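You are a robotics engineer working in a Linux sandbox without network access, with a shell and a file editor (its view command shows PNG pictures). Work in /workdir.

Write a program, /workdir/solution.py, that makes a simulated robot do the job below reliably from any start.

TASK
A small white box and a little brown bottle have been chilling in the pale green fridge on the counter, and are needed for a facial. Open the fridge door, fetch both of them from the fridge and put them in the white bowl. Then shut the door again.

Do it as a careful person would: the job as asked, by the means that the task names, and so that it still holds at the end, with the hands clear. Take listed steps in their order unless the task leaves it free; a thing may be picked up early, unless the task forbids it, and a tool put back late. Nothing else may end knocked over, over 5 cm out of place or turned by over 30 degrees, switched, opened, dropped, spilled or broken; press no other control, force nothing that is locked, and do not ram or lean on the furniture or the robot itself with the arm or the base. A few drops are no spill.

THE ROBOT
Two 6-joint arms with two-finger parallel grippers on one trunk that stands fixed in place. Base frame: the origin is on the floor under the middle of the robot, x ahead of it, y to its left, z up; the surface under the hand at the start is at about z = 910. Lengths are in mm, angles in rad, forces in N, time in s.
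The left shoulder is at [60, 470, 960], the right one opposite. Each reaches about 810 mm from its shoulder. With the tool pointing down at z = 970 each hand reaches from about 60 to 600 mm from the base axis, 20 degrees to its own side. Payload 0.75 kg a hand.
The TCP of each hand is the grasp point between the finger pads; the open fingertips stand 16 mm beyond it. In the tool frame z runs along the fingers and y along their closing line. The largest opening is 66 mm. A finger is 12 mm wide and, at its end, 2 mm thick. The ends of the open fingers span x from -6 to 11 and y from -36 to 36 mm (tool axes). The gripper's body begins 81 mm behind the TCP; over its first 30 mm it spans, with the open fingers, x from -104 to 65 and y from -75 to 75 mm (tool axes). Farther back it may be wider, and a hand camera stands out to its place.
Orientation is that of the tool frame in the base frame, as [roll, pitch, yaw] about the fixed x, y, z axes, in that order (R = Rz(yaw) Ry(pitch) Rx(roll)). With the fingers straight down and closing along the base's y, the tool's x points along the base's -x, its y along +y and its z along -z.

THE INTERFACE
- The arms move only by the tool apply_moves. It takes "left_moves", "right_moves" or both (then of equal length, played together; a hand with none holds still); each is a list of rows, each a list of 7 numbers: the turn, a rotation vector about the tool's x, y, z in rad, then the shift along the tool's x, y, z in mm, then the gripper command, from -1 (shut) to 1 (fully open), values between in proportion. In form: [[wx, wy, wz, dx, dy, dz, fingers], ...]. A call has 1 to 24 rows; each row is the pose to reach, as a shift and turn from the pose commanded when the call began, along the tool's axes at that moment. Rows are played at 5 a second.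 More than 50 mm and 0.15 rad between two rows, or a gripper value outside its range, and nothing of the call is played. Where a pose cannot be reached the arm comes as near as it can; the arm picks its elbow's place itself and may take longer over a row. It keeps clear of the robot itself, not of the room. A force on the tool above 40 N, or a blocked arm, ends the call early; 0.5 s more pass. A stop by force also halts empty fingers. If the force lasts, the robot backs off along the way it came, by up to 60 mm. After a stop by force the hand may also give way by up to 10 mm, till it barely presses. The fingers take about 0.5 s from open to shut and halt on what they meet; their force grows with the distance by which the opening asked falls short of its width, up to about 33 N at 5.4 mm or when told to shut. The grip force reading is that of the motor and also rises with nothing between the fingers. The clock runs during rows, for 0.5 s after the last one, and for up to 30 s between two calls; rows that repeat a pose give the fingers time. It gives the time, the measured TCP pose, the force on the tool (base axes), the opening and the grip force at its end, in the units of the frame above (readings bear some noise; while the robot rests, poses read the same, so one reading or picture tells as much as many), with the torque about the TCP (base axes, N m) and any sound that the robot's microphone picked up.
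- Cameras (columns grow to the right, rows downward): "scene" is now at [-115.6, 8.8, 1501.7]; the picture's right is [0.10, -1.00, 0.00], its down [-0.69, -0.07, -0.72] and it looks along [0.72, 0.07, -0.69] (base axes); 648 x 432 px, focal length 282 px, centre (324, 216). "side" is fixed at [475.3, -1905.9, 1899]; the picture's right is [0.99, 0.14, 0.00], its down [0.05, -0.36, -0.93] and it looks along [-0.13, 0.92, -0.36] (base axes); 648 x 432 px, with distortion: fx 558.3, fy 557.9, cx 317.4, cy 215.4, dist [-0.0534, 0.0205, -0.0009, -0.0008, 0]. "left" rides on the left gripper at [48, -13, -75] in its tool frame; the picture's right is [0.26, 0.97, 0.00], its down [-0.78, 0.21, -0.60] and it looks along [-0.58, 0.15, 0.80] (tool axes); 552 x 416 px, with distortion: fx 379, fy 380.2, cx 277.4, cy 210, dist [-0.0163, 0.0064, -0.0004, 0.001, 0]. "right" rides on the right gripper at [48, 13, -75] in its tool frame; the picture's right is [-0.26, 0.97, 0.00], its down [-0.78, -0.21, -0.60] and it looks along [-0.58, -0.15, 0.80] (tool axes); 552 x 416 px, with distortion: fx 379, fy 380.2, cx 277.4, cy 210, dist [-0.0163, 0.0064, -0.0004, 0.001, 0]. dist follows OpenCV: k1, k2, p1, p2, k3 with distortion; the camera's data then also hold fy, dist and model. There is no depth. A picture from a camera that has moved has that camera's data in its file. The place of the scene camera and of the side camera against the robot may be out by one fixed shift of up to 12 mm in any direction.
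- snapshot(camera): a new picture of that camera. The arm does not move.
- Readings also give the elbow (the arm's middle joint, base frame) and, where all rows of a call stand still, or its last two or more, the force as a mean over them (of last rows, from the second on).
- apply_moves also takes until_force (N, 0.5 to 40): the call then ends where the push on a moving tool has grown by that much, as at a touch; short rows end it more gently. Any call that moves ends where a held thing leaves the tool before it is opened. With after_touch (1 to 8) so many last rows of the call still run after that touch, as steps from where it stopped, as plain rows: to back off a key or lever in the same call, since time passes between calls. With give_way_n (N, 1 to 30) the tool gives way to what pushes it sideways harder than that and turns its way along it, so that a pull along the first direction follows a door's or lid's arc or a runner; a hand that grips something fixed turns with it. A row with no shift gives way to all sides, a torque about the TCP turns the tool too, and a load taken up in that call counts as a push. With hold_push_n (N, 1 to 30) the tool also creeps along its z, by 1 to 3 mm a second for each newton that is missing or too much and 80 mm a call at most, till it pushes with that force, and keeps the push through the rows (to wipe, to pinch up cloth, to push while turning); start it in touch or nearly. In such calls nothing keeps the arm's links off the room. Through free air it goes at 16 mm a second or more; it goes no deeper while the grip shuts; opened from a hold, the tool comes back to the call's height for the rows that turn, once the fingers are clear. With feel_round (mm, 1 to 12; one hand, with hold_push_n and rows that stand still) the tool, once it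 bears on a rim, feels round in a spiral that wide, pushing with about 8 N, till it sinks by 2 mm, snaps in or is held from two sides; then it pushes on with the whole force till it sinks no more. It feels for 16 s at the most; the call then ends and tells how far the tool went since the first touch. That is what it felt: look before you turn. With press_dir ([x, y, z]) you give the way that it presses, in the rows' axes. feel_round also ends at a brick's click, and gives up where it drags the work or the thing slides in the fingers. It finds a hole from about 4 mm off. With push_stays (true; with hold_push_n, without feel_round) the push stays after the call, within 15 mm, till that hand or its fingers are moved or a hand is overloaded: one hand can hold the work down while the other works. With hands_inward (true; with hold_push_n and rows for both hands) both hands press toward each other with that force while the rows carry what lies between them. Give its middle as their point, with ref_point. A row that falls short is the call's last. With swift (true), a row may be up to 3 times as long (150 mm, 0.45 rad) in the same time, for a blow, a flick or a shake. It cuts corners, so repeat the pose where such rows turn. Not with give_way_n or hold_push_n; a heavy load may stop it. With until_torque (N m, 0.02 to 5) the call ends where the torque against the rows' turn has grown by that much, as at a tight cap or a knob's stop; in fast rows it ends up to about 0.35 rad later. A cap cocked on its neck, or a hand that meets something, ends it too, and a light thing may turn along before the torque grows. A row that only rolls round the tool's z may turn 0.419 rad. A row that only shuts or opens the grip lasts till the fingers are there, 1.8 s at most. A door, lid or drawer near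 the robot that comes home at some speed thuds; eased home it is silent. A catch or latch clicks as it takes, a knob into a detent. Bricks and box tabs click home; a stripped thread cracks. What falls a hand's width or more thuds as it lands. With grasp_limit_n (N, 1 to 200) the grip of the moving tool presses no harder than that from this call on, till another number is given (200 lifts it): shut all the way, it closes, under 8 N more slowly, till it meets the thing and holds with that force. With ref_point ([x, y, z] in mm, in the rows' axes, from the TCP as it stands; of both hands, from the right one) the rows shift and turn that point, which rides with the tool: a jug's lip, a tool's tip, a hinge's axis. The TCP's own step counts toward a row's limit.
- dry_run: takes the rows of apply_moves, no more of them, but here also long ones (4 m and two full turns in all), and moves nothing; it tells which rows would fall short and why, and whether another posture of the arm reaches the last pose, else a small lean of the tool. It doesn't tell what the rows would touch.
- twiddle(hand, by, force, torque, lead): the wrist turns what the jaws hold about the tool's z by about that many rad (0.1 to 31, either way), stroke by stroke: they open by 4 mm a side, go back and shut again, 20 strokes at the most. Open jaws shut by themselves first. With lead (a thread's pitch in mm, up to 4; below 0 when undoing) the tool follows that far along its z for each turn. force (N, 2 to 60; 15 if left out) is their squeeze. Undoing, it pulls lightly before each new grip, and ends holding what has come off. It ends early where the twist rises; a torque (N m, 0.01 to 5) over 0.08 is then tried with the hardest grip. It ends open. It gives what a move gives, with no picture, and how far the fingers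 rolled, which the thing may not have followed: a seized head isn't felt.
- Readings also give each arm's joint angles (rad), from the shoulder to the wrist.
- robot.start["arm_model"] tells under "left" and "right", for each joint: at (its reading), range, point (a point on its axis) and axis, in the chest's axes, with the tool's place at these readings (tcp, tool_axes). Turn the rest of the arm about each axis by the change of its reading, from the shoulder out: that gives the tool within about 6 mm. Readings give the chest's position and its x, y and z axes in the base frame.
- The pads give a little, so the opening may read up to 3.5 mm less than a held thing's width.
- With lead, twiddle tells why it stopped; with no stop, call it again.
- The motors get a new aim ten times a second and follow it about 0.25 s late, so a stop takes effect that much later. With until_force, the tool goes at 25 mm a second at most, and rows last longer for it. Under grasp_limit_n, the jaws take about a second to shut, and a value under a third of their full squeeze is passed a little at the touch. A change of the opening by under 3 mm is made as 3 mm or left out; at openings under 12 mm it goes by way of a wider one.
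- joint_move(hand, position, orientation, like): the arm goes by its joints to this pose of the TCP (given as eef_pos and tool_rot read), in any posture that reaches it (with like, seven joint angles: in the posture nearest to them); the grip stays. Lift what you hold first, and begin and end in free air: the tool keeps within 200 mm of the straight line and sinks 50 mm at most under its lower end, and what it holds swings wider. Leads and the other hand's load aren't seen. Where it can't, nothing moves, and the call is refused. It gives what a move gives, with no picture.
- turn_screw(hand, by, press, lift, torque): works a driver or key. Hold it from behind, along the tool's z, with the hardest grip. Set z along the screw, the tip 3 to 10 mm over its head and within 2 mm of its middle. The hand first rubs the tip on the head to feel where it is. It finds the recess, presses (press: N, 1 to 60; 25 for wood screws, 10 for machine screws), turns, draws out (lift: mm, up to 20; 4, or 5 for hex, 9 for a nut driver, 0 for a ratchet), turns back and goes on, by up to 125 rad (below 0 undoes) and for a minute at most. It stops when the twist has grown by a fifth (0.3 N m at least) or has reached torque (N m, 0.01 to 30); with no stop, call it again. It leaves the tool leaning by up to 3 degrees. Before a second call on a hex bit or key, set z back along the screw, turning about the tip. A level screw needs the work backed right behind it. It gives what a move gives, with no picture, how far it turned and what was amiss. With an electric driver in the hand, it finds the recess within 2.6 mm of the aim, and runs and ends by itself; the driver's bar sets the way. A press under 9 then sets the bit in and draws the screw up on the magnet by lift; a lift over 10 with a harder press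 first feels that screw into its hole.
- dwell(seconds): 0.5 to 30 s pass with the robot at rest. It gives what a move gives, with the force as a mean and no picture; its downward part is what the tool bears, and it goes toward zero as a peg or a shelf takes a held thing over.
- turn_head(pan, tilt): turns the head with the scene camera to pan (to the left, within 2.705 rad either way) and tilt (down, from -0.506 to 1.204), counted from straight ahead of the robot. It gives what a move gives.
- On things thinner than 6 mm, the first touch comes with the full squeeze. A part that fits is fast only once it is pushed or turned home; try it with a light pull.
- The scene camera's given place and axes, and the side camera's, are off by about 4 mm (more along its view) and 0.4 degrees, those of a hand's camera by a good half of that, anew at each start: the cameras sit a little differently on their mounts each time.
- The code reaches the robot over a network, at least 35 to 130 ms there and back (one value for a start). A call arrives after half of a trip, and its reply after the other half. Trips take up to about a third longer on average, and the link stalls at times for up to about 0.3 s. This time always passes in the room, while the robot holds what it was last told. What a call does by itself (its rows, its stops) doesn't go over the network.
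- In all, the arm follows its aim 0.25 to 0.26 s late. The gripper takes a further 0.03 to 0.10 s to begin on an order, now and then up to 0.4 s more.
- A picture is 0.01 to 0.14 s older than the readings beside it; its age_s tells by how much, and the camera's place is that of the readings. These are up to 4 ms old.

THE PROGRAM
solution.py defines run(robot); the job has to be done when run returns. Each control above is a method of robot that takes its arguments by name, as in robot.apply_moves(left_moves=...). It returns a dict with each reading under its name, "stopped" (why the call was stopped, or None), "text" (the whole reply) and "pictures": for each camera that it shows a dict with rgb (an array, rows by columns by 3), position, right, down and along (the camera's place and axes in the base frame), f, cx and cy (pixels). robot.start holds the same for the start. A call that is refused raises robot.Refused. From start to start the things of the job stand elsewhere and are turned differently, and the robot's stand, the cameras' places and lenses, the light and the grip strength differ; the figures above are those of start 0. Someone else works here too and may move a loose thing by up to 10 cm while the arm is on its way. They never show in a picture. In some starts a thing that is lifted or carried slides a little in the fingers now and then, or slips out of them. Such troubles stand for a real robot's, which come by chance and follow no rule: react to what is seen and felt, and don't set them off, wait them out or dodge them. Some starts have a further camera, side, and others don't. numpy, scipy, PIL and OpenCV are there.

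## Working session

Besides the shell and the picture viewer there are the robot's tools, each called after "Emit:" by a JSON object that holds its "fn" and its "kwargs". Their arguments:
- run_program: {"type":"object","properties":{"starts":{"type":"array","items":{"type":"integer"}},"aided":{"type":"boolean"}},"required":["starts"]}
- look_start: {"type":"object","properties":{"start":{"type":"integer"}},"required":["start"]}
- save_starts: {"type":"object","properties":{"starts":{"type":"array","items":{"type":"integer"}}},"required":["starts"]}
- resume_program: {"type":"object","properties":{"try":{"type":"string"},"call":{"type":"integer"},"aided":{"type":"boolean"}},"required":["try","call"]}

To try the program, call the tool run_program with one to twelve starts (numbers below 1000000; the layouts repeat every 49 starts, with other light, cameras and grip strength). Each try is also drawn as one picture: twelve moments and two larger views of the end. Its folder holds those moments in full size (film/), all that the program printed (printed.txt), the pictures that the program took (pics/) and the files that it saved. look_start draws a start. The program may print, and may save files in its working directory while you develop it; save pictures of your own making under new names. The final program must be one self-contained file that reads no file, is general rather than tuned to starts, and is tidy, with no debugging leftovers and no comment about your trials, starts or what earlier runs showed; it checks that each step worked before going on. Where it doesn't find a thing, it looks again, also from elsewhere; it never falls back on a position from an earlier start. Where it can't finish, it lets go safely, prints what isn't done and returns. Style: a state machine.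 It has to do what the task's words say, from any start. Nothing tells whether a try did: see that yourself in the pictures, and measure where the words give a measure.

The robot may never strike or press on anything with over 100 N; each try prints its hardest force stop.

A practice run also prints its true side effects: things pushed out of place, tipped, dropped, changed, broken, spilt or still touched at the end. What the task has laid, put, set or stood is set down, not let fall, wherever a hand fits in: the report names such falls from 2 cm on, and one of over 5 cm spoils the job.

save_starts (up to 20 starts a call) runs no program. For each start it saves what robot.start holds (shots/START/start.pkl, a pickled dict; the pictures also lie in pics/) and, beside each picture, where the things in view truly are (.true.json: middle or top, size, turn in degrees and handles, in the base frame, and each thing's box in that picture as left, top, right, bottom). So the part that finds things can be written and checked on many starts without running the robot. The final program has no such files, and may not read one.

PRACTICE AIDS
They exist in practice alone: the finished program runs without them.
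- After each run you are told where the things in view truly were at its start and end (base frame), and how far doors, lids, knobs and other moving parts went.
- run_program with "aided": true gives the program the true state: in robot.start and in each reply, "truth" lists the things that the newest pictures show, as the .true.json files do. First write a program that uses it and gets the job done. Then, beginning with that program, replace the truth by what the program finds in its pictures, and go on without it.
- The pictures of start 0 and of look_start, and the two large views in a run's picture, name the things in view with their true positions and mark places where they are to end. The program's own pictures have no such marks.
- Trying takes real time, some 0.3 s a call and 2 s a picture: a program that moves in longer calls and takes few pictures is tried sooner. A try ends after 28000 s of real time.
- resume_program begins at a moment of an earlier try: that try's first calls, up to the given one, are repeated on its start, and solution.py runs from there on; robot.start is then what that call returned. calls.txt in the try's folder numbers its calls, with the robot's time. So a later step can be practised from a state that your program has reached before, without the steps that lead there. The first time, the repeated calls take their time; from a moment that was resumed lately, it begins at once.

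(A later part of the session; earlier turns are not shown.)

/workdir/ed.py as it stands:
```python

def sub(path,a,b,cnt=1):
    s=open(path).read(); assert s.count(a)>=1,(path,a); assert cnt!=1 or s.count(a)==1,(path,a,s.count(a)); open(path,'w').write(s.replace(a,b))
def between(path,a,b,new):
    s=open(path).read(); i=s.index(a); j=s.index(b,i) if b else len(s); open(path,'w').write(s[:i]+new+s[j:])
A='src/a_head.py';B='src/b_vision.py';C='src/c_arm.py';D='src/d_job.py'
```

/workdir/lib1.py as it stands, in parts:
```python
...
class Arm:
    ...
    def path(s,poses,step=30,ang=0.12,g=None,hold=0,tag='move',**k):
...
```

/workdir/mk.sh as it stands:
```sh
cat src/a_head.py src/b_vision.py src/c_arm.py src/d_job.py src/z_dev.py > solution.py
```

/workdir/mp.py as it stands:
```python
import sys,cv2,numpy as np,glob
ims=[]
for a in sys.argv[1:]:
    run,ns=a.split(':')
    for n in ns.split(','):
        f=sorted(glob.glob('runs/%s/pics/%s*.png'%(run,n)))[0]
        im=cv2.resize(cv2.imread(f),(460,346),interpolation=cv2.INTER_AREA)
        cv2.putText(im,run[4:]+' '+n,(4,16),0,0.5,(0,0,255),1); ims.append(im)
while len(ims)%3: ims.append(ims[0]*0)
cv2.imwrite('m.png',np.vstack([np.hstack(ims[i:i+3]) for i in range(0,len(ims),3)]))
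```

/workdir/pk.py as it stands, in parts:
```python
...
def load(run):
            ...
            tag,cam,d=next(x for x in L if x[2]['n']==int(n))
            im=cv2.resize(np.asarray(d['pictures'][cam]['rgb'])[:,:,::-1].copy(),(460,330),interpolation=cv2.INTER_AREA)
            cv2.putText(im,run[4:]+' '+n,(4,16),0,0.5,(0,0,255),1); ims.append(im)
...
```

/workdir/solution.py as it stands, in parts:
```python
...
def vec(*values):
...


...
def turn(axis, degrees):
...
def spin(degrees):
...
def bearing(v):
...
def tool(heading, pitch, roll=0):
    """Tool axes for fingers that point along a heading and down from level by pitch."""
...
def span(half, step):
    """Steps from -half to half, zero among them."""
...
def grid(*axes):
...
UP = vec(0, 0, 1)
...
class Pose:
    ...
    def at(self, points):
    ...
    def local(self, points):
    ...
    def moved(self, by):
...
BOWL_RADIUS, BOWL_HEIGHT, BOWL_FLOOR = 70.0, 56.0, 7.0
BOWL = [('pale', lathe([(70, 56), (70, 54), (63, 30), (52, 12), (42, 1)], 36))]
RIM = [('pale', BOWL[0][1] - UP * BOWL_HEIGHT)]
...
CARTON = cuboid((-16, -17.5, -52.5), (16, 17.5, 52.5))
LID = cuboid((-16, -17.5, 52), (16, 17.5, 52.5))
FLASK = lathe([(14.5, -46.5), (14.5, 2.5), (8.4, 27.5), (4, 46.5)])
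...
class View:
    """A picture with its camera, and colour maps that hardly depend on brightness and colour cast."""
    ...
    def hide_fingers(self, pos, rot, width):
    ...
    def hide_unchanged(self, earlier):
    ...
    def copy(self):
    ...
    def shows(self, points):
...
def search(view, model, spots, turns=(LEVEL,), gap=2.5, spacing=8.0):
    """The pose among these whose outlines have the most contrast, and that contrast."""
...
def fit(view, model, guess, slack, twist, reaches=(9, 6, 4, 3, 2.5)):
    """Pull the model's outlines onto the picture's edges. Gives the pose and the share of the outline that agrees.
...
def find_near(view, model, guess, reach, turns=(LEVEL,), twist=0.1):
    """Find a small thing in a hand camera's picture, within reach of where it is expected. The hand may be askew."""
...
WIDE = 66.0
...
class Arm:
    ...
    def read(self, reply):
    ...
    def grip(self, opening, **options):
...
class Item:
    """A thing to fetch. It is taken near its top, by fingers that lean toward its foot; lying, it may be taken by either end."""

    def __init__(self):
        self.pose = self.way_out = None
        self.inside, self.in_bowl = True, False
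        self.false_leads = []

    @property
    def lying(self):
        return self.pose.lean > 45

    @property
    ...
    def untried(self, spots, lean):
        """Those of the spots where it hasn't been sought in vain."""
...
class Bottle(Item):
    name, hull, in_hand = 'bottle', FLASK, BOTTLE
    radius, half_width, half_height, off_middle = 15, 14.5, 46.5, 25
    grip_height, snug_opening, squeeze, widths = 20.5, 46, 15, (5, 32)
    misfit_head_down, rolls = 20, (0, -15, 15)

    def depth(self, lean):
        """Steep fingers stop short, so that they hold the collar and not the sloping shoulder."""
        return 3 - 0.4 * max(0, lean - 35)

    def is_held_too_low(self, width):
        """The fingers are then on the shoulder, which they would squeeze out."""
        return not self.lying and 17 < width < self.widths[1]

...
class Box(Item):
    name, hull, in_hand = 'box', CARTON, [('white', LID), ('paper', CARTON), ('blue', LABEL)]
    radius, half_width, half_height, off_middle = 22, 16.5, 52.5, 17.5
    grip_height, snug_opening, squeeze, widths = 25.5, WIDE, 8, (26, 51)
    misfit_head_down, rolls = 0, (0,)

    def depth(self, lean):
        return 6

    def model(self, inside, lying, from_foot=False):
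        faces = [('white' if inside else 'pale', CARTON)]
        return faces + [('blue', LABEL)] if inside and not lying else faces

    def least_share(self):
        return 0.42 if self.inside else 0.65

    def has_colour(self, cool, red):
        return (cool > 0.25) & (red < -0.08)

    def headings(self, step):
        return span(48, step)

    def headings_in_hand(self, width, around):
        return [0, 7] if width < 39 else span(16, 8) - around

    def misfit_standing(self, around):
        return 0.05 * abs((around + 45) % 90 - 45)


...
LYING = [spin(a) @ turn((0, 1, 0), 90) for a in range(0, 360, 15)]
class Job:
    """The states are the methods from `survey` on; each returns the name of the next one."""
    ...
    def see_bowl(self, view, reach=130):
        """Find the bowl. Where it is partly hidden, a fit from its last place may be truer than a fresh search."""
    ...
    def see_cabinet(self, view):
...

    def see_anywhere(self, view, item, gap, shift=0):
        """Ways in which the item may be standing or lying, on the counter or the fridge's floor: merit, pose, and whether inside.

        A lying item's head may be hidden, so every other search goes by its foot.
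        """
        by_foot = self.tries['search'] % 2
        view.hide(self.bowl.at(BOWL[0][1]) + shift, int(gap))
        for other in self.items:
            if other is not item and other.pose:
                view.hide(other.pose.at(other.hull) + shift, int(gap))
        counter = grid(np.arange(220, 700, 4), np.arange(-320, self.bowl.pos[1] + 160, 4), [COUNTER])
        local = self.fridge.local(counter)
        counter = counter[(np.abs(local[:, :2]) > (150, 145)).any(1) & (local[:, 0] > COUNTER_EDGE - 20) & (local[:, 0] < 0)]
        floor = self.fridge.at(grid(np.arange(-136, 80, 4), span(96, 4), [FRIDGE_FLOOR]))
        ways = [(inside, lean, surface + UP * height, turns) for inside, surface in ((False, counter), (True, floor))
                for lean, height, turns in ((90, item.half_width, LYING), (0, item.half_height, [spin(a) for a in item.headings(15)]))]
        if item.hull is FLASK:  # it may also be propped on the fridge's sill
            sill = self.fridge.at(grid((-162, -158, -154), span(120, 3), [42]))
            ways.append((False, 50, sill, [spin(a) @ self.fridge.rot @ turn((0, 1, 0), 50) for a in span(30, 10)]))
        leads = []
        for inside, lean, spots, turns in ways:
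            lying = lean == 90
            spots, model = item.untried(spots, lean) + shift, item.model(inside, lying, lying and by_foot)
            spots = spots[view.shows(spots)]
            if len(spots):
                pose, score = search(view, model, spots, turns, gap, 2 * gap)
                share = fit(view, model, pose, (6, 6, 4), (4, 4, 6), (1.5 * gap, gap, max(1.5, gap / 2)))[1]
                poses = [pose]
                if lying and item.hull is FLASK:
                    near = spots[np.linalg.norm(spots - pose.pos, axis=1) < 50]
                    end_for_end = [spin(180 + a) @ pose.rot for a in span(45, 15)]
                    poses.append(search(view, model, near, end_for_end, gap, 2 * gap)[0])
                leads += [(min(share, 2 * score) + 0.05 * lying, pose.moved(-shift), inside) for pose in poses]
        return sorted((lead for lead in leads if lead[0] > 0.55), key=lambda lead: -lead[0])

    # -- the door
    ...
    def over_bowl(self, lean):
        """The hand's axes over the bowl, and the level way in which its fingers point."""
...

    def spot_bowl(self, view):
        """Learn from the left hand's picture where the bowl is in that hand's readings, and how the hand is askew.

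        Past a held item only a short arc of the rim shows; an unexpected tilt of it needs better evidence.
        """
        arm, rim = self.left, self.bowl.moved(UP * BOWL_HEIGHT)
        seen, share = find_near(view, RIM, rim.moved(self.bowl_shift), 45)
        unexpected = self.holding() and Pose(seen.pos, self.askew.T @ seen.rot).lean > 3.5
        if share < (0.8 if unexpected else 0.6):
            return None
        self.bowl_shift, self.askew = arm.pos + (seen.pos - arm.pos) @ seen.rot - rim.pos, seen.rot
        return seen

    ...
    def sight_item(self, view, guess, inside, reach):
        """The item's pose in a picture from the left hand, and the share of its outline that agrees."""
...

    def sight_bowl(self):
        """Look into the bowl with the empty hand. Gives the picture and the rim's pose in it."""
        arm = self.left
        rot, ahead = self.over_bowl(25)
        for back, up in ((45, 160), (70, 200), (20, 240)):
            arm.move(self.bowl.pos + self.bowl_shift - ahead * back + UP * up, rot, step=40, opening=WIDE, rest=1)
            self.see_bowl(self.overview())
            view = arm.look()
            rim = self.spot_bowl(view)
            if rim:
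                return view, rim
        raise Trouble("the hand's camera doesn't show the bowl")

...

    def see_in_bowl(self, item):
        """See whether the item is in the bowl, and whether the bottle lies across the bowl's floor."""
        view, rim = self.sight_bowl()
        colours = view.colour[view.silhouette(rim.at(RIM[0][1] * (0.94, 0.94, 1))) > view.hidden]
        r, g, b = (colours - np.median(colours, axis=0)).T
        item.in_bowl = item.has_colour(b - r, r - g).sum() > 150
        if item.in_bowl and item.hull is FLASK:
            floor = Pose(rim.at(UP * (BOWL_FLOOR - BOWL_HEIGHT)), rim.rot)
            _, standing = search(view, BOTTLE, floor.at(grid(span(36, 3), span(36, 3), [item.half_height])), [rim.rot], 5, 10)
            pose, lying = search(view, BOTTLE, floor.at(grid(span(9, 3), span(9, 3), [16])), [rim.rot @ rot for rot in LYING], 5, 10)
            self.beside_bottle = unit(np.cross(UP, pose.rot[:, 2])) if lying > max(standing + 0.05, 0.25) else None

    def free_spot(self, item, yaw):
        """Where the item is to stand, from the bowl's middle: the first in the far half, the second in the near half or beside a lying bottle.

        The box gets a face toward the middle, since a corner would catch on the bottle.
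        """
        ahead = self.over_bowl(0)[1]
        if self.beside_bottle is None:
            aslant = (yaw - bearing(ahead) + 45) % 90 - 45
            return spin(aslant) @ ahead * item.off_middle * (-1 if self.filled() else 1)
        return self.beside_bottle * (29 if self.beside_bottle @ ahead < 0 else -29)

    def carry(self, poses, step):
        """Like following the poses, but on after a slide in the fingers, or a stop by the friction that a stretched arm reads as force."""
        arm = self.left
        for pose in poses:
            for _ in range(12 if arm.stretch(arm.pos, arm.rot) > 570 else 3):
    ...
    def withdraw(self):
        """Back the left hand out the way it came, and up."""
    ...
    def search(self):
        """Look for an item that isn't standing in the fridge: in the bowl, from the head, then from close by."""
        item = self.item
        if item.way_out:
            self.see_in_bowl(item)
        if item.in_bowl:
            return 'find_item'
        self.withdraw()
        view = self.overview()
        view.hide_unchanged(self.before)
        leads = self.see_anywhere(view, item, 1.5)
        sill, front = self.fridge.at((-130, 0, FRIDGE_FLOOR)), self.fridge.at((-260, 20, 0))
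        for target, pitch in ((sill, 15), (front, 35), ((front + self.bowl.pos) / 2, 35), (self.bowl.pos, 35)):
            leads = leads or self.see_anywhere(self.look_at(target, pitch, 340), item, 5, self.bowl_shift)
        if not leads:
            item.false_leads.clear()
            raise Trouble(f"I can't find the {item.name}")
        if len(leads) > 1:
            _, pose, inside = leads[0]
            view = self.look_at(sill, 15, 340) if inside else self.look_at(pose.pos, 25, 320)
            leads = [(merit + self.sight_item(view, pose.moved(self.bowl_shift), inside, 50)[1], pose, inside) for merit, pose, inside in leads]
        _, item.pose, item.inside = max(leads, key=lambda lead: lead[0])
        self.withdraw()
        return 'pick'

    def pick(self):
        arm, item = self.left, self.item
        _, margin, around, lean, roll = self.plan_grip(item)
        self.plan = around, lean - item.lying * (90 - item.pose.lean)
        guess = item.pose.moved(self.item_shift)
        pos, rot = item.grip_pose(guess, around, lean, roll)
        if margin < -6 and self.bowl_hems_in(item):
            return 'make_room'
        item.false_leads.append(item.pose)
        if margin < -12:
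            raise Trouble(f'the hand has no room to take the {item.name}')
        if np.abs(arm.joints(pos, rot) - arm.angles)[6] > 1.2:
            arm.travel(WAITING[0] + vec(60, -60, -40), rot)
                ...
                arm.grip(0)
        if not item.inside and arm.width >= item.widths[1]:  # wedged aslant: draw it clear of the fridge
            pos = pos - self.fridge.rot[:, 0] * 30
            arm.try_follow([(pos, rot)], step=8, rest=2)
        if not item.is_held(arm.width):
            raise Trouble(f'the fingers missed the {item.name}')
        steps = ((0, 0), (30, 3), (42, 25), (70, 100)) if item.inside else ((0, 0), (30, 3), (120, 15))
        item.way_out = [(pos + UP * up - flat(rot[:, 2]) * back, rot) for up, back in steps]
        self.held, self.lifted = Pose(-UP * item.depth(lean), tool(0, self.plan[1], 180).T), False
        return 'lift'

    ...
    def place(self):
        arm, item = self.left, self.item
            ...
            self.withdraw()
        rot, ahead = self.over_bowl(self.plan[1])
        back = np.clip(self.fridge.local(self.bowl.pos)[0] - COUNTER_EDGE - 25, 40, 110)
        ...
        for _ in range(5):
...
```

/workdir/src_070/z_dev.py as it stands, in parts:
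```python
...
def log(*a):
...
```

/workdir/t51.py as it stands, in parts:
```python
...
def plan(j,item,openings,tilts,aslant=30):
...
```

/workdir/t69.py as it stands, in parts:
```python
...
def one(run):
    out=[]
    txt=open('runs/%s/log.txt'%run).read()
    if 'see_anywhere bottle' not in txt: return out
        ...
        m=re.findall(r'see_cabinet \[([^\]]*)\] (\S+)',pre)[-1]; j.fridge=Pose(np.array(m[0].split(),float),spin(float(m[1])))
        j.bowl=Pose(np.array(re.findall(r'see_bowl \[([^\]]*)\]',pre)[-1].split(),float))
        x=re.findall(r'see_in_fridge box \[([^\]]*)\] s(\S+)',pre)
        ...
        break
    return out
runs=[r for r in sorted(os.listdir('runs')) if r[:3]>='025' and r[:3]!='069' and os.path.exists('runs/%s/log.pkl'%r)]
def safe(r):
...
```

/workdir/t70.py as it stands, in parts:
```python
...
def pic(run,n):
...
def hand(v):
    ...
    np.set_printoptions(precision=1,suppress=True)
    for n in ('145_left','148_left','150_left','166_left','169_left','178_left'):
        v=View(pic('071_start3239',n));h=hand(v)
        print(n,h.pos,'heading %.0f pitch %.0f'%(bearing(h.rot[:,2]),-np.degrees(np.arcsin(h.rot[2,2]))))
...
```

```bash
cd /workdir && sh mk.sh && cat > t71.py <<'EOF'
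import numpy as np,os,re,pickle
import solution as S
from solution import *
from pk import load
from multiprocessing import Pool
from t70 import pic,hand
def one(run):
    out=[]
    try:
        txt=open('runs/%s/log.txt'%run).read(); L=load(run)
        for tag,cam,d in L:
            if cam!='left' or 'see_in_bowl' not in tag and 'sight_bowl' not in tag: continue
            pre,post=txt.split('\n%d '%d['n'],1); post=post.split('\n')
            if not(len(post)>2 and 'spot_bowl' in post[1] and 'marks box' in post[2] and int(post[2].split()[-1])>150): continue
            bowl=np.array(re.findall(r'see_bowl \[([^\]]*)\]',pre)[-1].split(),float)
            sh=np.array(post[1].split('[')[1].split(']')[0].split(),float)
            out.append((run,d['n'],d['pictures']['left'],d['arms']['left'][:3],bowl+sh,d['TR'].get('box')))
    except Exception as e: print(run,repr(e))
    return out
runs=[r for r in sorted(os.listdir('runs')) if r[:3]>='030' and os.path.exists('runs/%s/log.pkl'%r)]
with Pool(4) as p: R=sum(p.map(one,runs,1),[])
d=pic('071_start3239','178_left');h=hand(View(d))
R.append(('071_start3239',178,d,(h.pos,h.rot,66),vec(414,184,910),{'centre':[378,204,984],'tilt':90}))
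pickle.dump(R,open('boxin.pkl','wb'));print(len(R))
for r in R:
    if r[5] and (r[5].get('tilt') or 0)%180>8: print(r[0],r[1],r[5]['centre'],r[5].get('tilt'))
EOF
python3 t71.py
```

```text
134
030_start142 137 [363.0, 144.0, 970.0] 59
035_start36 171 [443.0, 317.0, 960.0] 129
043_start325 137 [413.0, 269.0, 960.0] 71
044_start15 220 [346.0, 151.0, 962.0] 50
044_start8 302 [527.0, 343.0, 995.0] 173
045_start15 205 [324.0, 154.0, 978.0] 53
046_start36 211 [406.0, 320.0, 978.0] 70
047_start3 162 [371.0, 196.0, 956.0] 57
052_start27 170 [350.0, 245.0, 970.0] 50
054_start405 127 [376.0, 235.0, 963.0] 53
057_start1450 127 [378.0, 192.0, 961.0] 49
069_start3222 133 [340.0, 282.0, 968.0] 59
071_start3239 178 [378, 204, 984] 90
```

```bash
cd /workdir && cat > t72.py <<'EOF'
import numpy as np,pickle
from solution import *
from multiprocessing import Pool
R=pickle.load(open('boxin.pkl','rb'))
def one(r):
    run,n,p,arm,bowl,tr=r
    v=View(p);v.hide_fingers(*arm)
    rim,q=find_near(v,RIM,Pose(bowl+UP*BOWL_HEIGHT),45)
    o=[]
    for m in ('paper','pale'):
        model=[(m,CARTON)]
        a,sa=search(v,model,rim.at(grid(span(60,4),span(60,4),[17])),[rim.rot@t for t in LYING[:12]],5,10)
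        a,qa=fit(v,model,a,(6,6,4),(4,4,6),(7.5,5,2.5))
        o+= [sa,qa]
    model=[('white',LID),('paper',CARTON)]
    b,sb=search(v,model,rim.at(grid(span(36,4),span(36,4),[2])),[rim.rot@spin(t) for t in span(45,10)],5,10)
    b,qb=fit(v,model,b,(6,6,4),(4,4,6),(7.5,5,2.5))
    return run,n,o,sb,qb,tr and (tr['centre'][2],tr.get('tilt')),rim.local(a.pos)
with Pool(4) as p: O=p.map(one,R)
for o in sorted(O,key=lambda o:-o[2][1])[:22]: print(o[0],o[1],'paper s%.2f q%.2f pale s%.2f q%.2f'%tuple(o[2]),'stand s%.2f q%.2f'%(o[3],o[4]),o[5],o[6])
print(np.percentile([o[4] for o in O],[5,10,25,50,75])*100)
print([o for o in O if o[0]=='071_start3239'])
EOF
time python3 t72.py
```

```text
046_start36 211 paper s0.29 q0.89 pale s0.27 q0.66 stand s0.22 q0.23 (978.0, 70) [-64.5   2.1  24.4]
054_start405 127 paper s0.42 q0.66 pale s0.43 q0.67 stand s0.25 q0.38 (963.0, 53) [23.6 12.7  8.5]
071_start3239 178 paper s0.38 q0.66 pale s0.36 q0.68 stand s0.23 q0.25 (984, 90) [-29.   16.    7.7]
043_start325 137 paper s0.46 q0.62 pale s0.42 q0.55 stand s0.21 q0.15 (960.0, 71) [-16.1   8.9  20. ]
035_start36 171 paper s0.44 q0.60 pale s0.42 q0.56 stand s0.29 q0.28 (960.0, 129) [-15.8  -0.4  15.6]
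034_start164 130 paper s0.28 q0.52 pale s0.26 q0.20 stand s0.24 q0.53 (966.0, 0) [  4.4 -29.6  18.2]
069_start3222 133 paper s0.46 q0.51 pale s0.49 q0.54 stand s0.24 q0.35 (968.0, 59) [ 8.6 36.  10.6]
062_start41 124 paper s0.31 q0.51 pale s0.32 q0.40 stand s0.28 q0.61 None [-56.4  49.2  21.2]
045_start21 259 paper s0.29 q0.50 pale s0.26 q0.18 stand s0.30 q0.78 (966.0, 0) [15.1 19.2 20.9]
043_start342 171 paper s0.28 q0.47 pale s0.27 q0.24 stand s0.25 q0.26 (966.0, 0) [-21.3  -0.3  19.2]
059_start1289 148 paper s0.25 q0.46 pale s0.26 q0.40 stand s0.30 q0.51 (966.0, 0) [-17.    1.1  22.3]
046_start41 161 paper s0.29 q0.46 pale s0.30 q0.40 stand s0.26 q0.49 (966.0, 0) [-57.   56.3  18.3]
044_start4 200 paper s0.30 q0.44 pale s0.28 q0.42 stand s0.27 q0.36 (966.0, 0) [-17.   -3.7  19.3]
031_start142 148 paper s0.32 q0.42 pale s0.30 q0.42 stand s0.27 q0.67 (966.0, 0) [-17.1   8.1  20.6]
031_start127 212 paper s0.32 q0.42 pale s0.33 q0.44 stand s0.23 q0.28 (966.0, 0) [ -3.7 -26.2  21.8]
047_start27 161 paper s0.28 q0.40 pale s0.26 q0.23 stand s0.22 q0.27 (966.0, 0) [-15.    7.6  16.4]
034_start166 129 paper s0.28 q0.39 pale s0.28 q0.24 stand s0.24 q0.47 (966.0, 0) [-17.5  -0.5  18. ]
059_start1186 135 paper s0.33 q0.39 pale s0.31 q0.36 stand s0.31 q0.63 (966.0, 0) [-13.   11.3  18.4]
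035_start15 254 paper s0.25 q0.38 pale s0.24 q0.24 stand s0.26 q0.66 (966.0, 0) [-11.7  11.9  16.2]
044_start44 164 paper s0.31 q0.38 pale s0.31 q0.37 stand s0.34 q0.73 (966.0, 0) [-21.    5.6  18.1]
047_start3 162 paper s0.33 q0.37 pale s0.28 q0.36 stand s0.20 q0.38 (956.0, 57) [-18.   10.3  22.7]
066_start3211 142 paper s0.29 q0.37 pale s0.27 q0.24 stand s0.29 q0.63 None [-17.5   2.2  18.9]
[19.2 22.1 26.1 32.8 52.9]
[('071_start3239', 178, [np.float64(0.3787867926852607), np.float64(0.65625), np.float64(0.3550027141640911), np.float64(0.6771300448430493)], np.float64(0.23146641277482938), np.float64(0.2537878787878788), (984, 90), array([-29. ,  16. ,   7.7]))]
real	0m33.901s
user	0m57.198s
sys	0m4.081s
```

```bash
cd /workdir && cat > t73.py <<'EOF'
import numpy as np,pickle
from solution import *
from multiprocessing import Pool
R=pickle.load(open('boxin.pkl','rb'))
def one(r):
    run,n,p,arm,bowl,tr=r
    v=View(p);v.hide_fingers(*arm)
    rim,q=find_near(v,RIM,Pose(bowl+UP*BOWL_HEIGHT),45)
    model=[('paper',CARTON),('pale',CARTON)]
    res=[]
    for lean,z in ((90,17),(70,4),(50,-4)):
        a,s=search(v,model,rim.at(grid(span(60,4),span(60,4),[z])),[rim.rot@spin(h)@turn((0,1,0),lean) for h in range(0,360,15)],5,10)
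        a,q=fit(v,model,a,(6,6,8),(6,6,6),(7.5,5,4,2.5))
        res.append((q,s,lean,rim.local(a.pos),Pose(a.pos,rim.rot.T@a.rot).lean,rim.local(a.at(CARTON))[:,2].min()))
    return run,n,tr and (tr['centre'][2]-966,tr.get('tilt')),res
with Pool(4) as p: O=p.map(one,R)
for o in sorted(O,key=lambda o:-o[3][0][0]):
    if o[3][0][0]>0.42 or o[2] and (o[2][1] or 0)%180>8: print(o[0],o[2],*['| q%.2f s%.2f z%.0f l%.0f low%.0f'%(r[0],r[1],r[3][2],r[4],r[5]) for r in o[3]])
EOF
time python3 t73.py
```

```text
054_start405 (-3.0, 53) | q0.69 s0.43 z4 l103 low-27 | q0.53 s0.47 z4 l71 low-31 | q0.60 s0.54 z1 l49 low-49
071_start3239 (18, 90) | q0.66 s0.37 z8 l92 low-10 | q0.57 s0.35 z11 l64 low-28 | q0.40 s0.34 z-7 l49 low-54
043_start325 (-6.0, 71) | q0.65 s0.42 z15 l105 low-14 | q0.51 s0.40 z-1 l76 low-29 | q0.80 s0.49 z-2 l70 low-39
046_start36 (12.0, 70) | q0.62 s0.28 z25 l94 low4 | q0.64 s0.33 z-2 l80 low-27 | q0.33 s0.35 z2 l49 low-45
035_start36 (-6.0, 129) | q0.59 s0.43 z16 l95 low-6 | q0.56 s0.42 z8 l74 low-24 | q0.76 s0.49 z-5 l44 low-54
069_start3222 (2.0, 59) | q0.56 s0.47 z8 l82 low-18 | q0.65 s0.49 z0 l64 low-41 | q0.53 s0.41 z-1 l54 low-46
034_start164 (0.0, 0) | q0.48 s0.26 z23 l92 low5 | q0.22 s0.29 z11 l61 low-32 | q0.25 s0.33 z2 l50 low-45
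062_start41 None | q0.46 s0.31 z22 l91 low4 | q0.51 s0.31 z-1 l63 low-40 | q0.30 s0.34 z2 l49 low-45
031_start127 (0.0, 0) | q0.46 s0.33 z24 l90 low7 | q0.45 s0.31 z7 l70 low-29 | q0.29 s0.34 z1 l50 low-46
031_start142 (0.0, 0) | q0.45 s0.31 z21 l90 low1 | q0.16 s0.31 z9 l72 low-22 | q0.47 s0.36 z6 l47 low-43
044_start8 (29.0, 173) | q0.44 s0.29 z17 l88 low-5 | q0.31 s0.33 z6 l70 low-28 | q0.26 s0.30 z3 l50 low-45
044_start4 (0.0, 0) | q0.43 s0.29 z19 l89 low2 | q0.19 s0.27 z6 l69 low-28 | q0.24 s0.35 z4 l49 low-43
046_start41 (0.0, 0) | q0.42 s0.29 z21 l91 low4 | q0.45 s0.30 z-1 l69 low-36 | q0.36 s0.34 z2 l46 low-46
047_start3 (-10.0, 57) | q0.36 s0.30 z23 l89 low5 | q0.35 s0.25 z5 l63 low-33 | q0.73 s0.37 z-10 l57 low-52
030_start142 (4.0, 59) | q0.35 s0.28 z22 l88 low3 | q0.30 s0.29 z-1 l74 low-34 | q0.44 s0.31 z1 l50 low-47
052_start27 (4.0, 50) | q0.34 s0.28 z12 l90 low-5 | q0.36 s0.31 z14 l63 low-28 | q0.83 s0.39 z6 l49 low-41
057_start1450 (-5.0, 49) | q0.26 s0.31 z14 l81 low-13 | q0.38 s0.32 z5 l69 low-29 | q0.83 s0.41 z-5 l49 low-52
044_start15 (-4.0, 50) | q0.20 s0.26 z13 l106 low-18 | q0.34 s0.33 z7 l76 low-22 | q0.72 s0.48 z-14 l57 low-56
045_start15 (12.0, 53) | q0.17 s0.21 z23 l100 low-5 | q0.33 s0.28 z1 l68 low-35 | q0.41 s0.35 z-0 l50 low-48
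real	1m21.087s
user	2m20.226s
sys	0m3.971s
```

```bash
cd /workdir && cat > t74.py <<'EOF'
import numpy as np
from solution import *
from t70 import pic,hand
np.set_printoptions(precision=1,suppress=True)
run='071_start3239'
for n in ('139_left','145_left','148_left','150_left'):
    v=View(pic(run,n));h=hand(v);v.hide_fingers(h.pos,h.rot,66)
    for lean in (90,70,55,40):
        rot=spin(62)@turn((0,1,0),lean)
        g=Pose(vec(345,104,935)+rot[:,2]*25,rot)
        p,q=find_near(v,[('pale',CARTON)],g,45,[spin(a) for a in (0,-12,12)],10)
        print(n,lean,p.pos,'lean %.0f head %.0f q%.2f'%(p.lean,bearing(p.rot[:,2]),q))
j=Job.__new__(Job) 
import solution as S
j=S._Job.__new__(S._Job); j.items=[Bottle(),Box()]; j.tries=Counter()
v=View(pic(run,'137_scene'))
j.fridge=Pose(vec(620,-50,910)); j.angle=95; j.bowl=Pose(vec(414,184,910)); S.log=print
j.see_bowl(v); j.see_cabinet(v)
v.hide_unchanged(View(pic(run,'109_scene')))
for hide in (0,1):
    w=v.copy()
    if hide: w.hide(j.bowl.at(BOWL[0][1]),1)
    for lean in (90,70,55,40):
        z=52.5*np.cos(np.radians(lean))+16.5*np.sin(np.radians(lean))
        spots=j.bowl.pos+grid(span(140,4),span(140,4),[z]); spots=spots[w.shows(spots)]
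        p,s=search(w,[('pale',CARTON)],spots,[spin(a)@turn((0,1,0),lean) for a in range(0,360,15)],1.5,3)
        q=fit(w,[('pale',CARTON)],p,(6,6,4),(4,4,6),(2.25,1.5,1.5))[1]
        print(hide,lean,p.pos-j.bowl.pos,bearing(p.rot[:,2]),'s%.2f q%.2f'%(s,q))
EOF
python3 t74.py; python3 mp.py 071_start3239:134,139,145,148,137,133
```

```text
139_left 90 [367.9 107.6 902.6] lean 99 head 62 q0.31
139_left 70 [362.8 109.4 957.3] lean 42 head 50 q0.66
139_left 55 [359.8 112.2 963.9] lean 39 head 55 q0.77
139_left 40 [358.9 113.  965.6] lean 38 head 55 q0.78
145_left 90 [363.4 138.2 921.5] lean 103 head 58 q0.62
145_left 70 [359.6 124.6 953.8] lean 41 head 53 q0.79
145_left 55 [359.5 124.9 953.5] lean 41 head 53 q0.80
145_left 40 [360.9 124.9 952.5] lean 40 head 53 q0.80
148_left 90 [366.4 132.5 926.2] lean 99 head 53 q0.55
148_left 70 [357.8 120.6 958.5] lean 36 head 52 q0.87
148_left 55 [357.9 120.8 958.1] lean 36 head 52 q0.86
148_left 40 [358.1 121.5 956.8] lean 36 head 52 q0.86
150_left 90 [361.9 135.5 934.5] lean 90 head 58 q0.53
150_left 70 [356.3 140.2 937.9] lean 45 head 59 q0.53
150_left 55 [357.4 120.3 960.5] lean 36 head 52 q0.93
150_left 40 [357.4 120.6 960.2] lean 36 head 52 q0.92
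   see_bowl [419.4 178.8 910. ] q0.86 s0.57
   see_cabinet [623.  -54.9 910. ] -0.4 q0.92 s0.54
0 90 [-36.  -76.   16.5] 29.999999999999996 s0.59 q0.79
0 70 [-56.  -80.   33.5] -149.99999999999997 s0.59 q0.81
0 55 [-48.  -76.   43.6] 45.00000000000001 s0.58 q1.00
0 40 [-56.  -72.   50.8] 45.00000000000001 s0.59 q1.00
1 90 [-36.  -76.   16.5] 29.999999999999996 s0.58 q0.85
1 70 [-56.  -80.   33.5] -149.99999999999997 s0.58 q0.89
1 55 [-52.  -76.   43.6] 45.00000000000001 s0.55 q0.95
1 40 [-60.  -80.   50.8] 45.00000000000001 s0.56 q1.00
```

View /workdir/m.png

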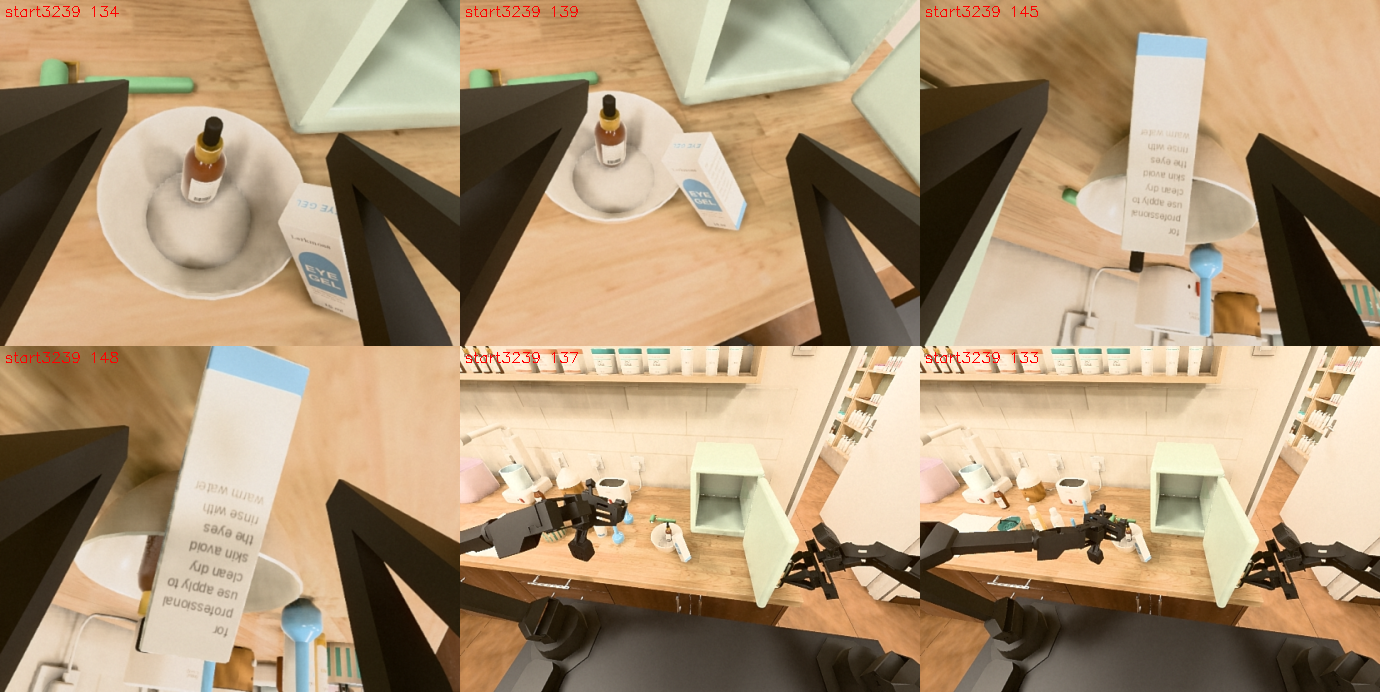

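```bash
cd /workdir && cat > /tmp/e.py <<'EOF'
import sys; sys.path.insert(0,'/workdir')
from ed import *
sub(D,'''        if item.hull is FLASK:  # it may also be propped on the fridge's sill
            sill = self.fridge.at(grid((-162, -158, -154), span(120, 3), [42]))
            ways.append((False, 50, sill, [spin(a) @ self.fridge.rot @ turn((0, 1, 0), 50) for a in span(30, 10)]))
        leads = []
        for inside, lean, spots, turns in ways:
''','''        leads = []
        for inside, lean, spots, turns in ways + self.ways_propped(item):
''')
sub(D,'''    def see_anywhere(self''','''    def ways_propped(self, item):
        """How the item may lean from the counter onto the fridge's sill or the bowl's rim: not inside, its lean, spots and turns."""
        ways, sill = [], Pose(self.fridge.at((-144, 0, 0)), self.fridge.rot)
        rim = [Pose(self.bowl.pos - spin(a)[:, 0] * BOWL_RADIUS, spin(a)) for a in range(0, 360, 45)]
        for edge in [sill] + rim:
            for lean, away in item.propped:
                tilt = turn((0, 1, 0), lean)
                spots = edge.at(grid(span(12, 4) - away, span(120 if edge is sill else 36, 3), [-(item.hull @ tilt[2]).min()]))
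                ways.append((False, lean, spots, [spin(a) @ edge.rot @ tilt for a in span(30, 10)]))
        return ways

    def see_anywhere(self''')
sub(D,"may be standing or lying, on the counter","may be standing, leaning or lying, on the counter")
sub(D,"    misfit_head_down, rolls = 20, (0, -15, 15)\n","    misfit_head_down, rolls, propped = 20, (0, -15, 15), ((50, 18),)\n")
sub(D,"    misfit_head_down, rolls = 0, (0,)\n","    misfit_head_down, rolls, propped = 0, (0,), ((35, 16), (62, 40))\n")
sub(D,'''lying, it may be taken by either end."""''','''lying, it may be taken by either end.

    `propped` lists how it can rest against a low edge: its lean, and how far its middle then is from the edge.
    """''')
sub(D,"key=lambda lead: -lead[0])\n","key=lambda lead: -lead[0])[:6]\n")
sub(D,'''            leads = [(merit + self.sight_item(view, pose.moved(self.bowl_shift), inside, 50)[1], pose, inside) for merit, pose, inside in leads]
''','''            for k, (merit, pose, inside) in enumerate(leads):
                seen, share = self.sight_item(view, pose.moved(self.bowl_shift), inside, 50)
                leads[k] = merit + share * (abs(seen.lean - pose.lean) < 20), pose, inside
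''')
sub(D,"        self.plan = around, lean - item.lying * (90 - item.pose.lean)\n","")
sub(D,'''        self.held, self.lifted = Pose(-UP * item.depth(lean), tool(0, self.plan[1], 180).T), False
''','''        depth = item.depth(lean)
        if item.pose.lean > 10:
            free_end = guess.rot[:, 2] * (1 if item.lying and abs(around) > 90 else -1)
            lean = np.degrees(np.arctan2(free_end @ rot[:, 2], -free_end @ rot[:, 0]))
        self.plan, self.held, self.lifted = (around, lean), Pose(-UP * depth, tool(0, lean, 180).T), False
''')
sub(D,"rot, ahead = self.over_bowl(self.plan[1])","rot, ahead = self.over_bowl(max(self.plan[1], 7))")
sub(D,'''        if item.in_bowl:
            return 'find_item'
        self.withdraw()
''','''        if item.in_bowl:
            return 'find_item'
        self.withdraw()
        if item.pose:
            return 'pick'
''')
sub(D,'''"""Look for an item that isn't standing in the fridge: in the bowl,''','''"""Look for an item that isn't standing in the fridge: in and on the bowl,''')
sub(D,'''if lying > max(standing + 0.05, 0.25) else None
''','''if lying > max(standing + 0.05, 0.25) else None
        elif item.in_bowl:
            self.see_across_rim(view, rim, item)

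    def see_across_rim(self, view, rim, item):
        """The box isn't in the bowl if it lies level on top of it."""
        model, finds = [('paper', CARTON), ('pale', CARTON)], []
        for lean, height in ((90, 17), (70, 4), (50, -4)):
            turns = [rim.rot @ spin(a) @ turn((0, 1, 0), lean) for a in range(0, 360, 15)]
            rough, score = search(view, model, rim.at(grid(span(60, 4), span(60, 4), [height])), turns, 5, 10)
            finds.append((score + fit(view, model, rough, (6, 6, 8), (6, 6, 6), (7.5, 5, 4, 2.5))[1], rough))
        log('   across', *['%.2f' % f[0] for f in finds])
        merit, pose = max(finds, key=lambda found: found[0])
        pose = Pose(self.bowl.pos + UP * BOWL_HEIGHT + rim.local(pose.pos), rim.rot.T @ pose.rot)
        if merit > 0.9 and pose.lean > 80 and len(item.untried(pose.pos[None], 90)):
            item.pose, item.inside, item.in_bowl = pose, False, False
''')
EOF
python3 /tmp/e.py; sh mk.sh; sed -n '/^_run = run/,$p' runs/052_start5/solution.py; sed -n 108,113p runs/071_start3239/calls.txt;  sed -n 148,158p runs/071_start3239/calls.txt
```

```text
_run = run
def run(robot):
    _run(Spy(robot))

class Job(Job):
    def carry(self, poses, step):
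        seed = int(abs(self.robot.start['left_eef_pos'][0] * 10 + self.robot.start['right_eef_pos'][1] * 10))
        name, (k, frac) = SCEN[seed % len(SCEN)]
        for pose in poses:
            self.cnt = getattr(self, 'cnt', Counter()); self.cnt[self.item.name] += 1
            if self.item.name == name and self.cnt[name] == k:
                arm = self.left
                log('   INJECT drop', name, k, frac)
                mid = arm.goal + (pose[0] - arm.goal) * frac
                arm.try_follow([(mid, arm.goal_rot)], step=step)
                arm.try_follow([(mid + unit(pose[0] - mid + 1e-3) * 30, arm.goal_rot)], step=step, opening=arm.width + 8)
                arm.try_follow([(arm.goal + UP * 25 - flat(arm.goal_rot[:, 2]) * 25, arm.goal_rot)]); arm.grip(0)
            _Job.carry(self, [pose], step)
SCEN = [(n, w) for n in ('box', 'bottle') for w in ((2, 0.5), (2, 0.95), (3, 0.2), (3, 0.45))]
108 125.0 s apply_moves
109 125.8 s apply_moves
110 128.5 s apply_moves
111 129.8 s apply_moves
112 131.4 s apply_moves
113 132.5 s apply_moves
148 185.5 s apply_moves
149 186.5 s apply_moves
150 188.5 s apply_moves
151 189.7 s apply_moves
152 191.0 s apply_moves
153 193.0 s apply_moves
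154 193.0 s snapshot
155 193.2 s snapshot
156 194.3 s apply_moves
157 195.8 s apply_moves
158 197.0 s apply_moves
```

```bash
cd /workdir && ls runs/071_start3239/pics | grep scene.png | tr '\n' ' ' && cat > /tmp/h3239.py <<'EOF'

import json
_J2 = Job
class Job(_J2):
    def survey(self):
        f='/workdir/runs/071_start3239/pics/109_scene'
        d=json.load(open(f+'.json')); d['rgb']=cv2.imread(f+'.png')[...,::-1]
        self.before=View(d)
        self.fridge=Pose(vec(623,-54.9,910),spin(-0.4)); self.bowl=Pose(vec(419.4,178.8,910)); self.bowl_at_first=self.bowl.pos
        self.angle=95; self.door_is_shut=False
        self.left.grip(WIDE); self.withdraw(); self.sight_bowl()
        self.left.shift=self.item_shift=self.bowl_shift
        b=self.items[0]; b.in_bowl=True; b.inside=False; b.way_out=[1]; b.pose=Pose(self.bowl.pos+vec(24,-3,53))
        self.item=self.items[1]; self.item.way_out=[1]; self.tries['box']=1; self.tries['place']=1
        return 'find_item'
    def shut_door(self):
        return 'finish'
EOF
sh mk.sh; cat /tmp/h3239.py >> solution.py
```

```text
000_scene.png 004_scene.png 007_scene.png 026_scene.png 044_scene.png 051_scene.png 074_scene.png 092_scene.png 095_scene.png 104_scene.png 109_scene.png 131_scene.png 133_scene.png 137_scene.png 165_scene.png 168_scene.png 177_scene.png 182_scene.png 199_scene.png 
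```

Emit:
{"fn": "resume_program", "kwargs": {"try": "071_start3239", "call": 113, "aided": true}}

```text
start 3239: the program ran to its end; ended at 197 s after 56 calls; force stops 0; side effects: none; picture: runs/072_start3239/film.png
truly, at the start (base frame, mm): skincare fridge door middle [463.0, -49.0, 1070.0], turned to 0.0 degrees (shut 0.0, open 115.0); manicure soak bowl middle [414.0, 183.0, 938.0], turned 96.0 degrees; coconut oil bottle middle [430.0, 510.0, 979.0], turned -90.0 degrees; cooling globe middle [400.0, 410.0, 972.0], turned 90.0 degrees; almond oil bottle middle [430.0, 610.0, 979.0], turned -90.0 degrees; cooling globe middle [520.0, 410.0, 972.0], turned 90.0 degrees; teal wax pot middle [400.0, 730.0, 954.0], turned 90.0 degrees; jade roller stone middle [550.0, 295.0, 921.0], turned to 1.6 degrees (shut 0.0, open 360.0); massage oil warmer power switch middle [626.0, 555.0, 945.0], turned to -10.0 degrees (shut -10.0, open 10.0); skincare fridge middle [620.0, -50.0, 1065.0], turned -90.0 degrees; jade roller middle [550.0, 233.0, 918.0], turned -180.0 degrees; massage oil warmer middle [680.0, 550.0, 965.0], turned -90.0 degrees
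truly, at the end (base frame, mm): skincare fridge door middle [316.0, -179.0, 1070.0], turned to 94.8 degrees (shut 0.0, open 115.0); lavender oil bottle middle [437.0, 181.0, 960.0], turned 89.0 degrees; manicure soak bowl middle [414.0, 184.0, 938.0], turned 96.0 degrees; eye gel box middle [395.0, 195.0, 966.0], turned -24.0 degrees; cooling globe middle [400.0, 410.0, 972.0], turned 90.0 degrees; coconut oil bottle middle [430.0, 510.0, 979.0], turned -90.0 degrees; cooling globe middle [520.0, 410.0, 972.0], turned 90.0 degrees; jade roller stone middle [550.0, 295.0, 921.0], turned to 1.6 degrees (shut 0.0, open 360.0); jade roller middle [550.0, 233.0, 918.0], turned -180.0 degrees; almond oil bottle middle [430.0, 610.0, 979.0], turned -90.0 degrees
truly, parts that move: skincare fridge door turns from 0 (shut) to 115 (open) degrees: 0 at the start, 0 to 94.8 on the way, 94.8 at the end; jade roller stone turns from 0 (shut) to 360 (open) degrees: 1.6 at the start, 1.6 to 1.6 on the way, 1.6 at the end; massage oil warmer power switch turns from -10 (shut) to 10 (open) degrees: -10 at the start, -10 to -10 on the way, -10 at the end
Not done: the door may not be shut
```

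Emit:
{"fn": "resume_program", "kwargs": {"try": "071_start3239", "call": 158, "aided": true}}

```text
start 3239: the program ran to its end; ended at 230 s after 29 calls; force stops 0; side effects: none; picture: runs/073_start3239/film.png
truly, at the start (base frame, mm): skincare fridge door middle [463.0, -49.0, 1070.0], turned to 0.0 degrees (shut 0.0, open 115.0); manicure soak bowl middle [414.0, 183.0, 938.0], turned 96.0 degrees; coconut oil bottle middle [430.0, 510.0, 979.0], turned -90.0 degrees; cooling globe middle [400.0, 410.0, 972.0], turned 90.0 degrees; almond oil bottle middle [430.0, 610.0, 979.0], turned -90.0 degrees; cooling globe middle [520.0, 410.0, 972.0], turned 90.0 degrees; teal wax pot middle [400.0, 730.0, 954.0], turned 90.0 degrees; jade roller stone middle [550.0, 295.0, 921.0], turned to 1.6 degrees (shut 0.0, open 360.0); massage oil warmer power switch middle [626.0, 555.0, 945.0], turned to -10.0 degrees (shut -10.0, open 10.0); skincare fridge middle [620.0, -50.0, 1065.0], turned -90.0 degrees; jade roller middle [550.0, 233.0, 918.0], turned -180.0 degrees; massage oil warmer middle [680.0, 550.0, 965.0], turned -90.0 degrees
truly, at the end (base frame, mm): skincare fridge door middle [316.0, -179.0, 1070.0], turned to 94.8 degrees (shut 0.0, open 115.0); lavender oil bottle middle [438.0, 181.0, 960.0], turned 89.0 degrees; manicure soak bowl middle [414.0, 184.0, 938.0], turned 96.0 degrees; eye gel box middle [377.0, 206.0, 984.0], turned -30.0 degrees; cooling globe middle [400.0, 410.0, 972.0], turned 90.0 degrees; coconut oil bottle middle [430.0, 510.0, 979.0], turned -90.0 degrees; cooling globe middle [520.0, 410.0, 972.0], turned 90.0 degrees; jade roller stone middle [550.0, 295.0, 921.0], turned to 1.6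 degrees (shut 0.0, open 360.0); jade roller middle [550.0, 233.0, 918.0], turned -180.0 degrees
truly, parts that move: skincare fridge door turns from 0 (shut) to 115 (open) degrees: 0 at the start, 0 to 94.8 on the way, 94.8 at the end; jade roller stone turns from 0 (shut) to 360 (open) degrees: 1.6 at the start, 1.6 to 1.6 on the way, 1.6 at the end; massage oil warmer power switch turns from -10 (shut) to 10 (open) degrees: -10 at the start, -10 to -10 on the way, -10 at the end
pick: the box isn't where it seemed to be
Not done: the door may not be shut
```

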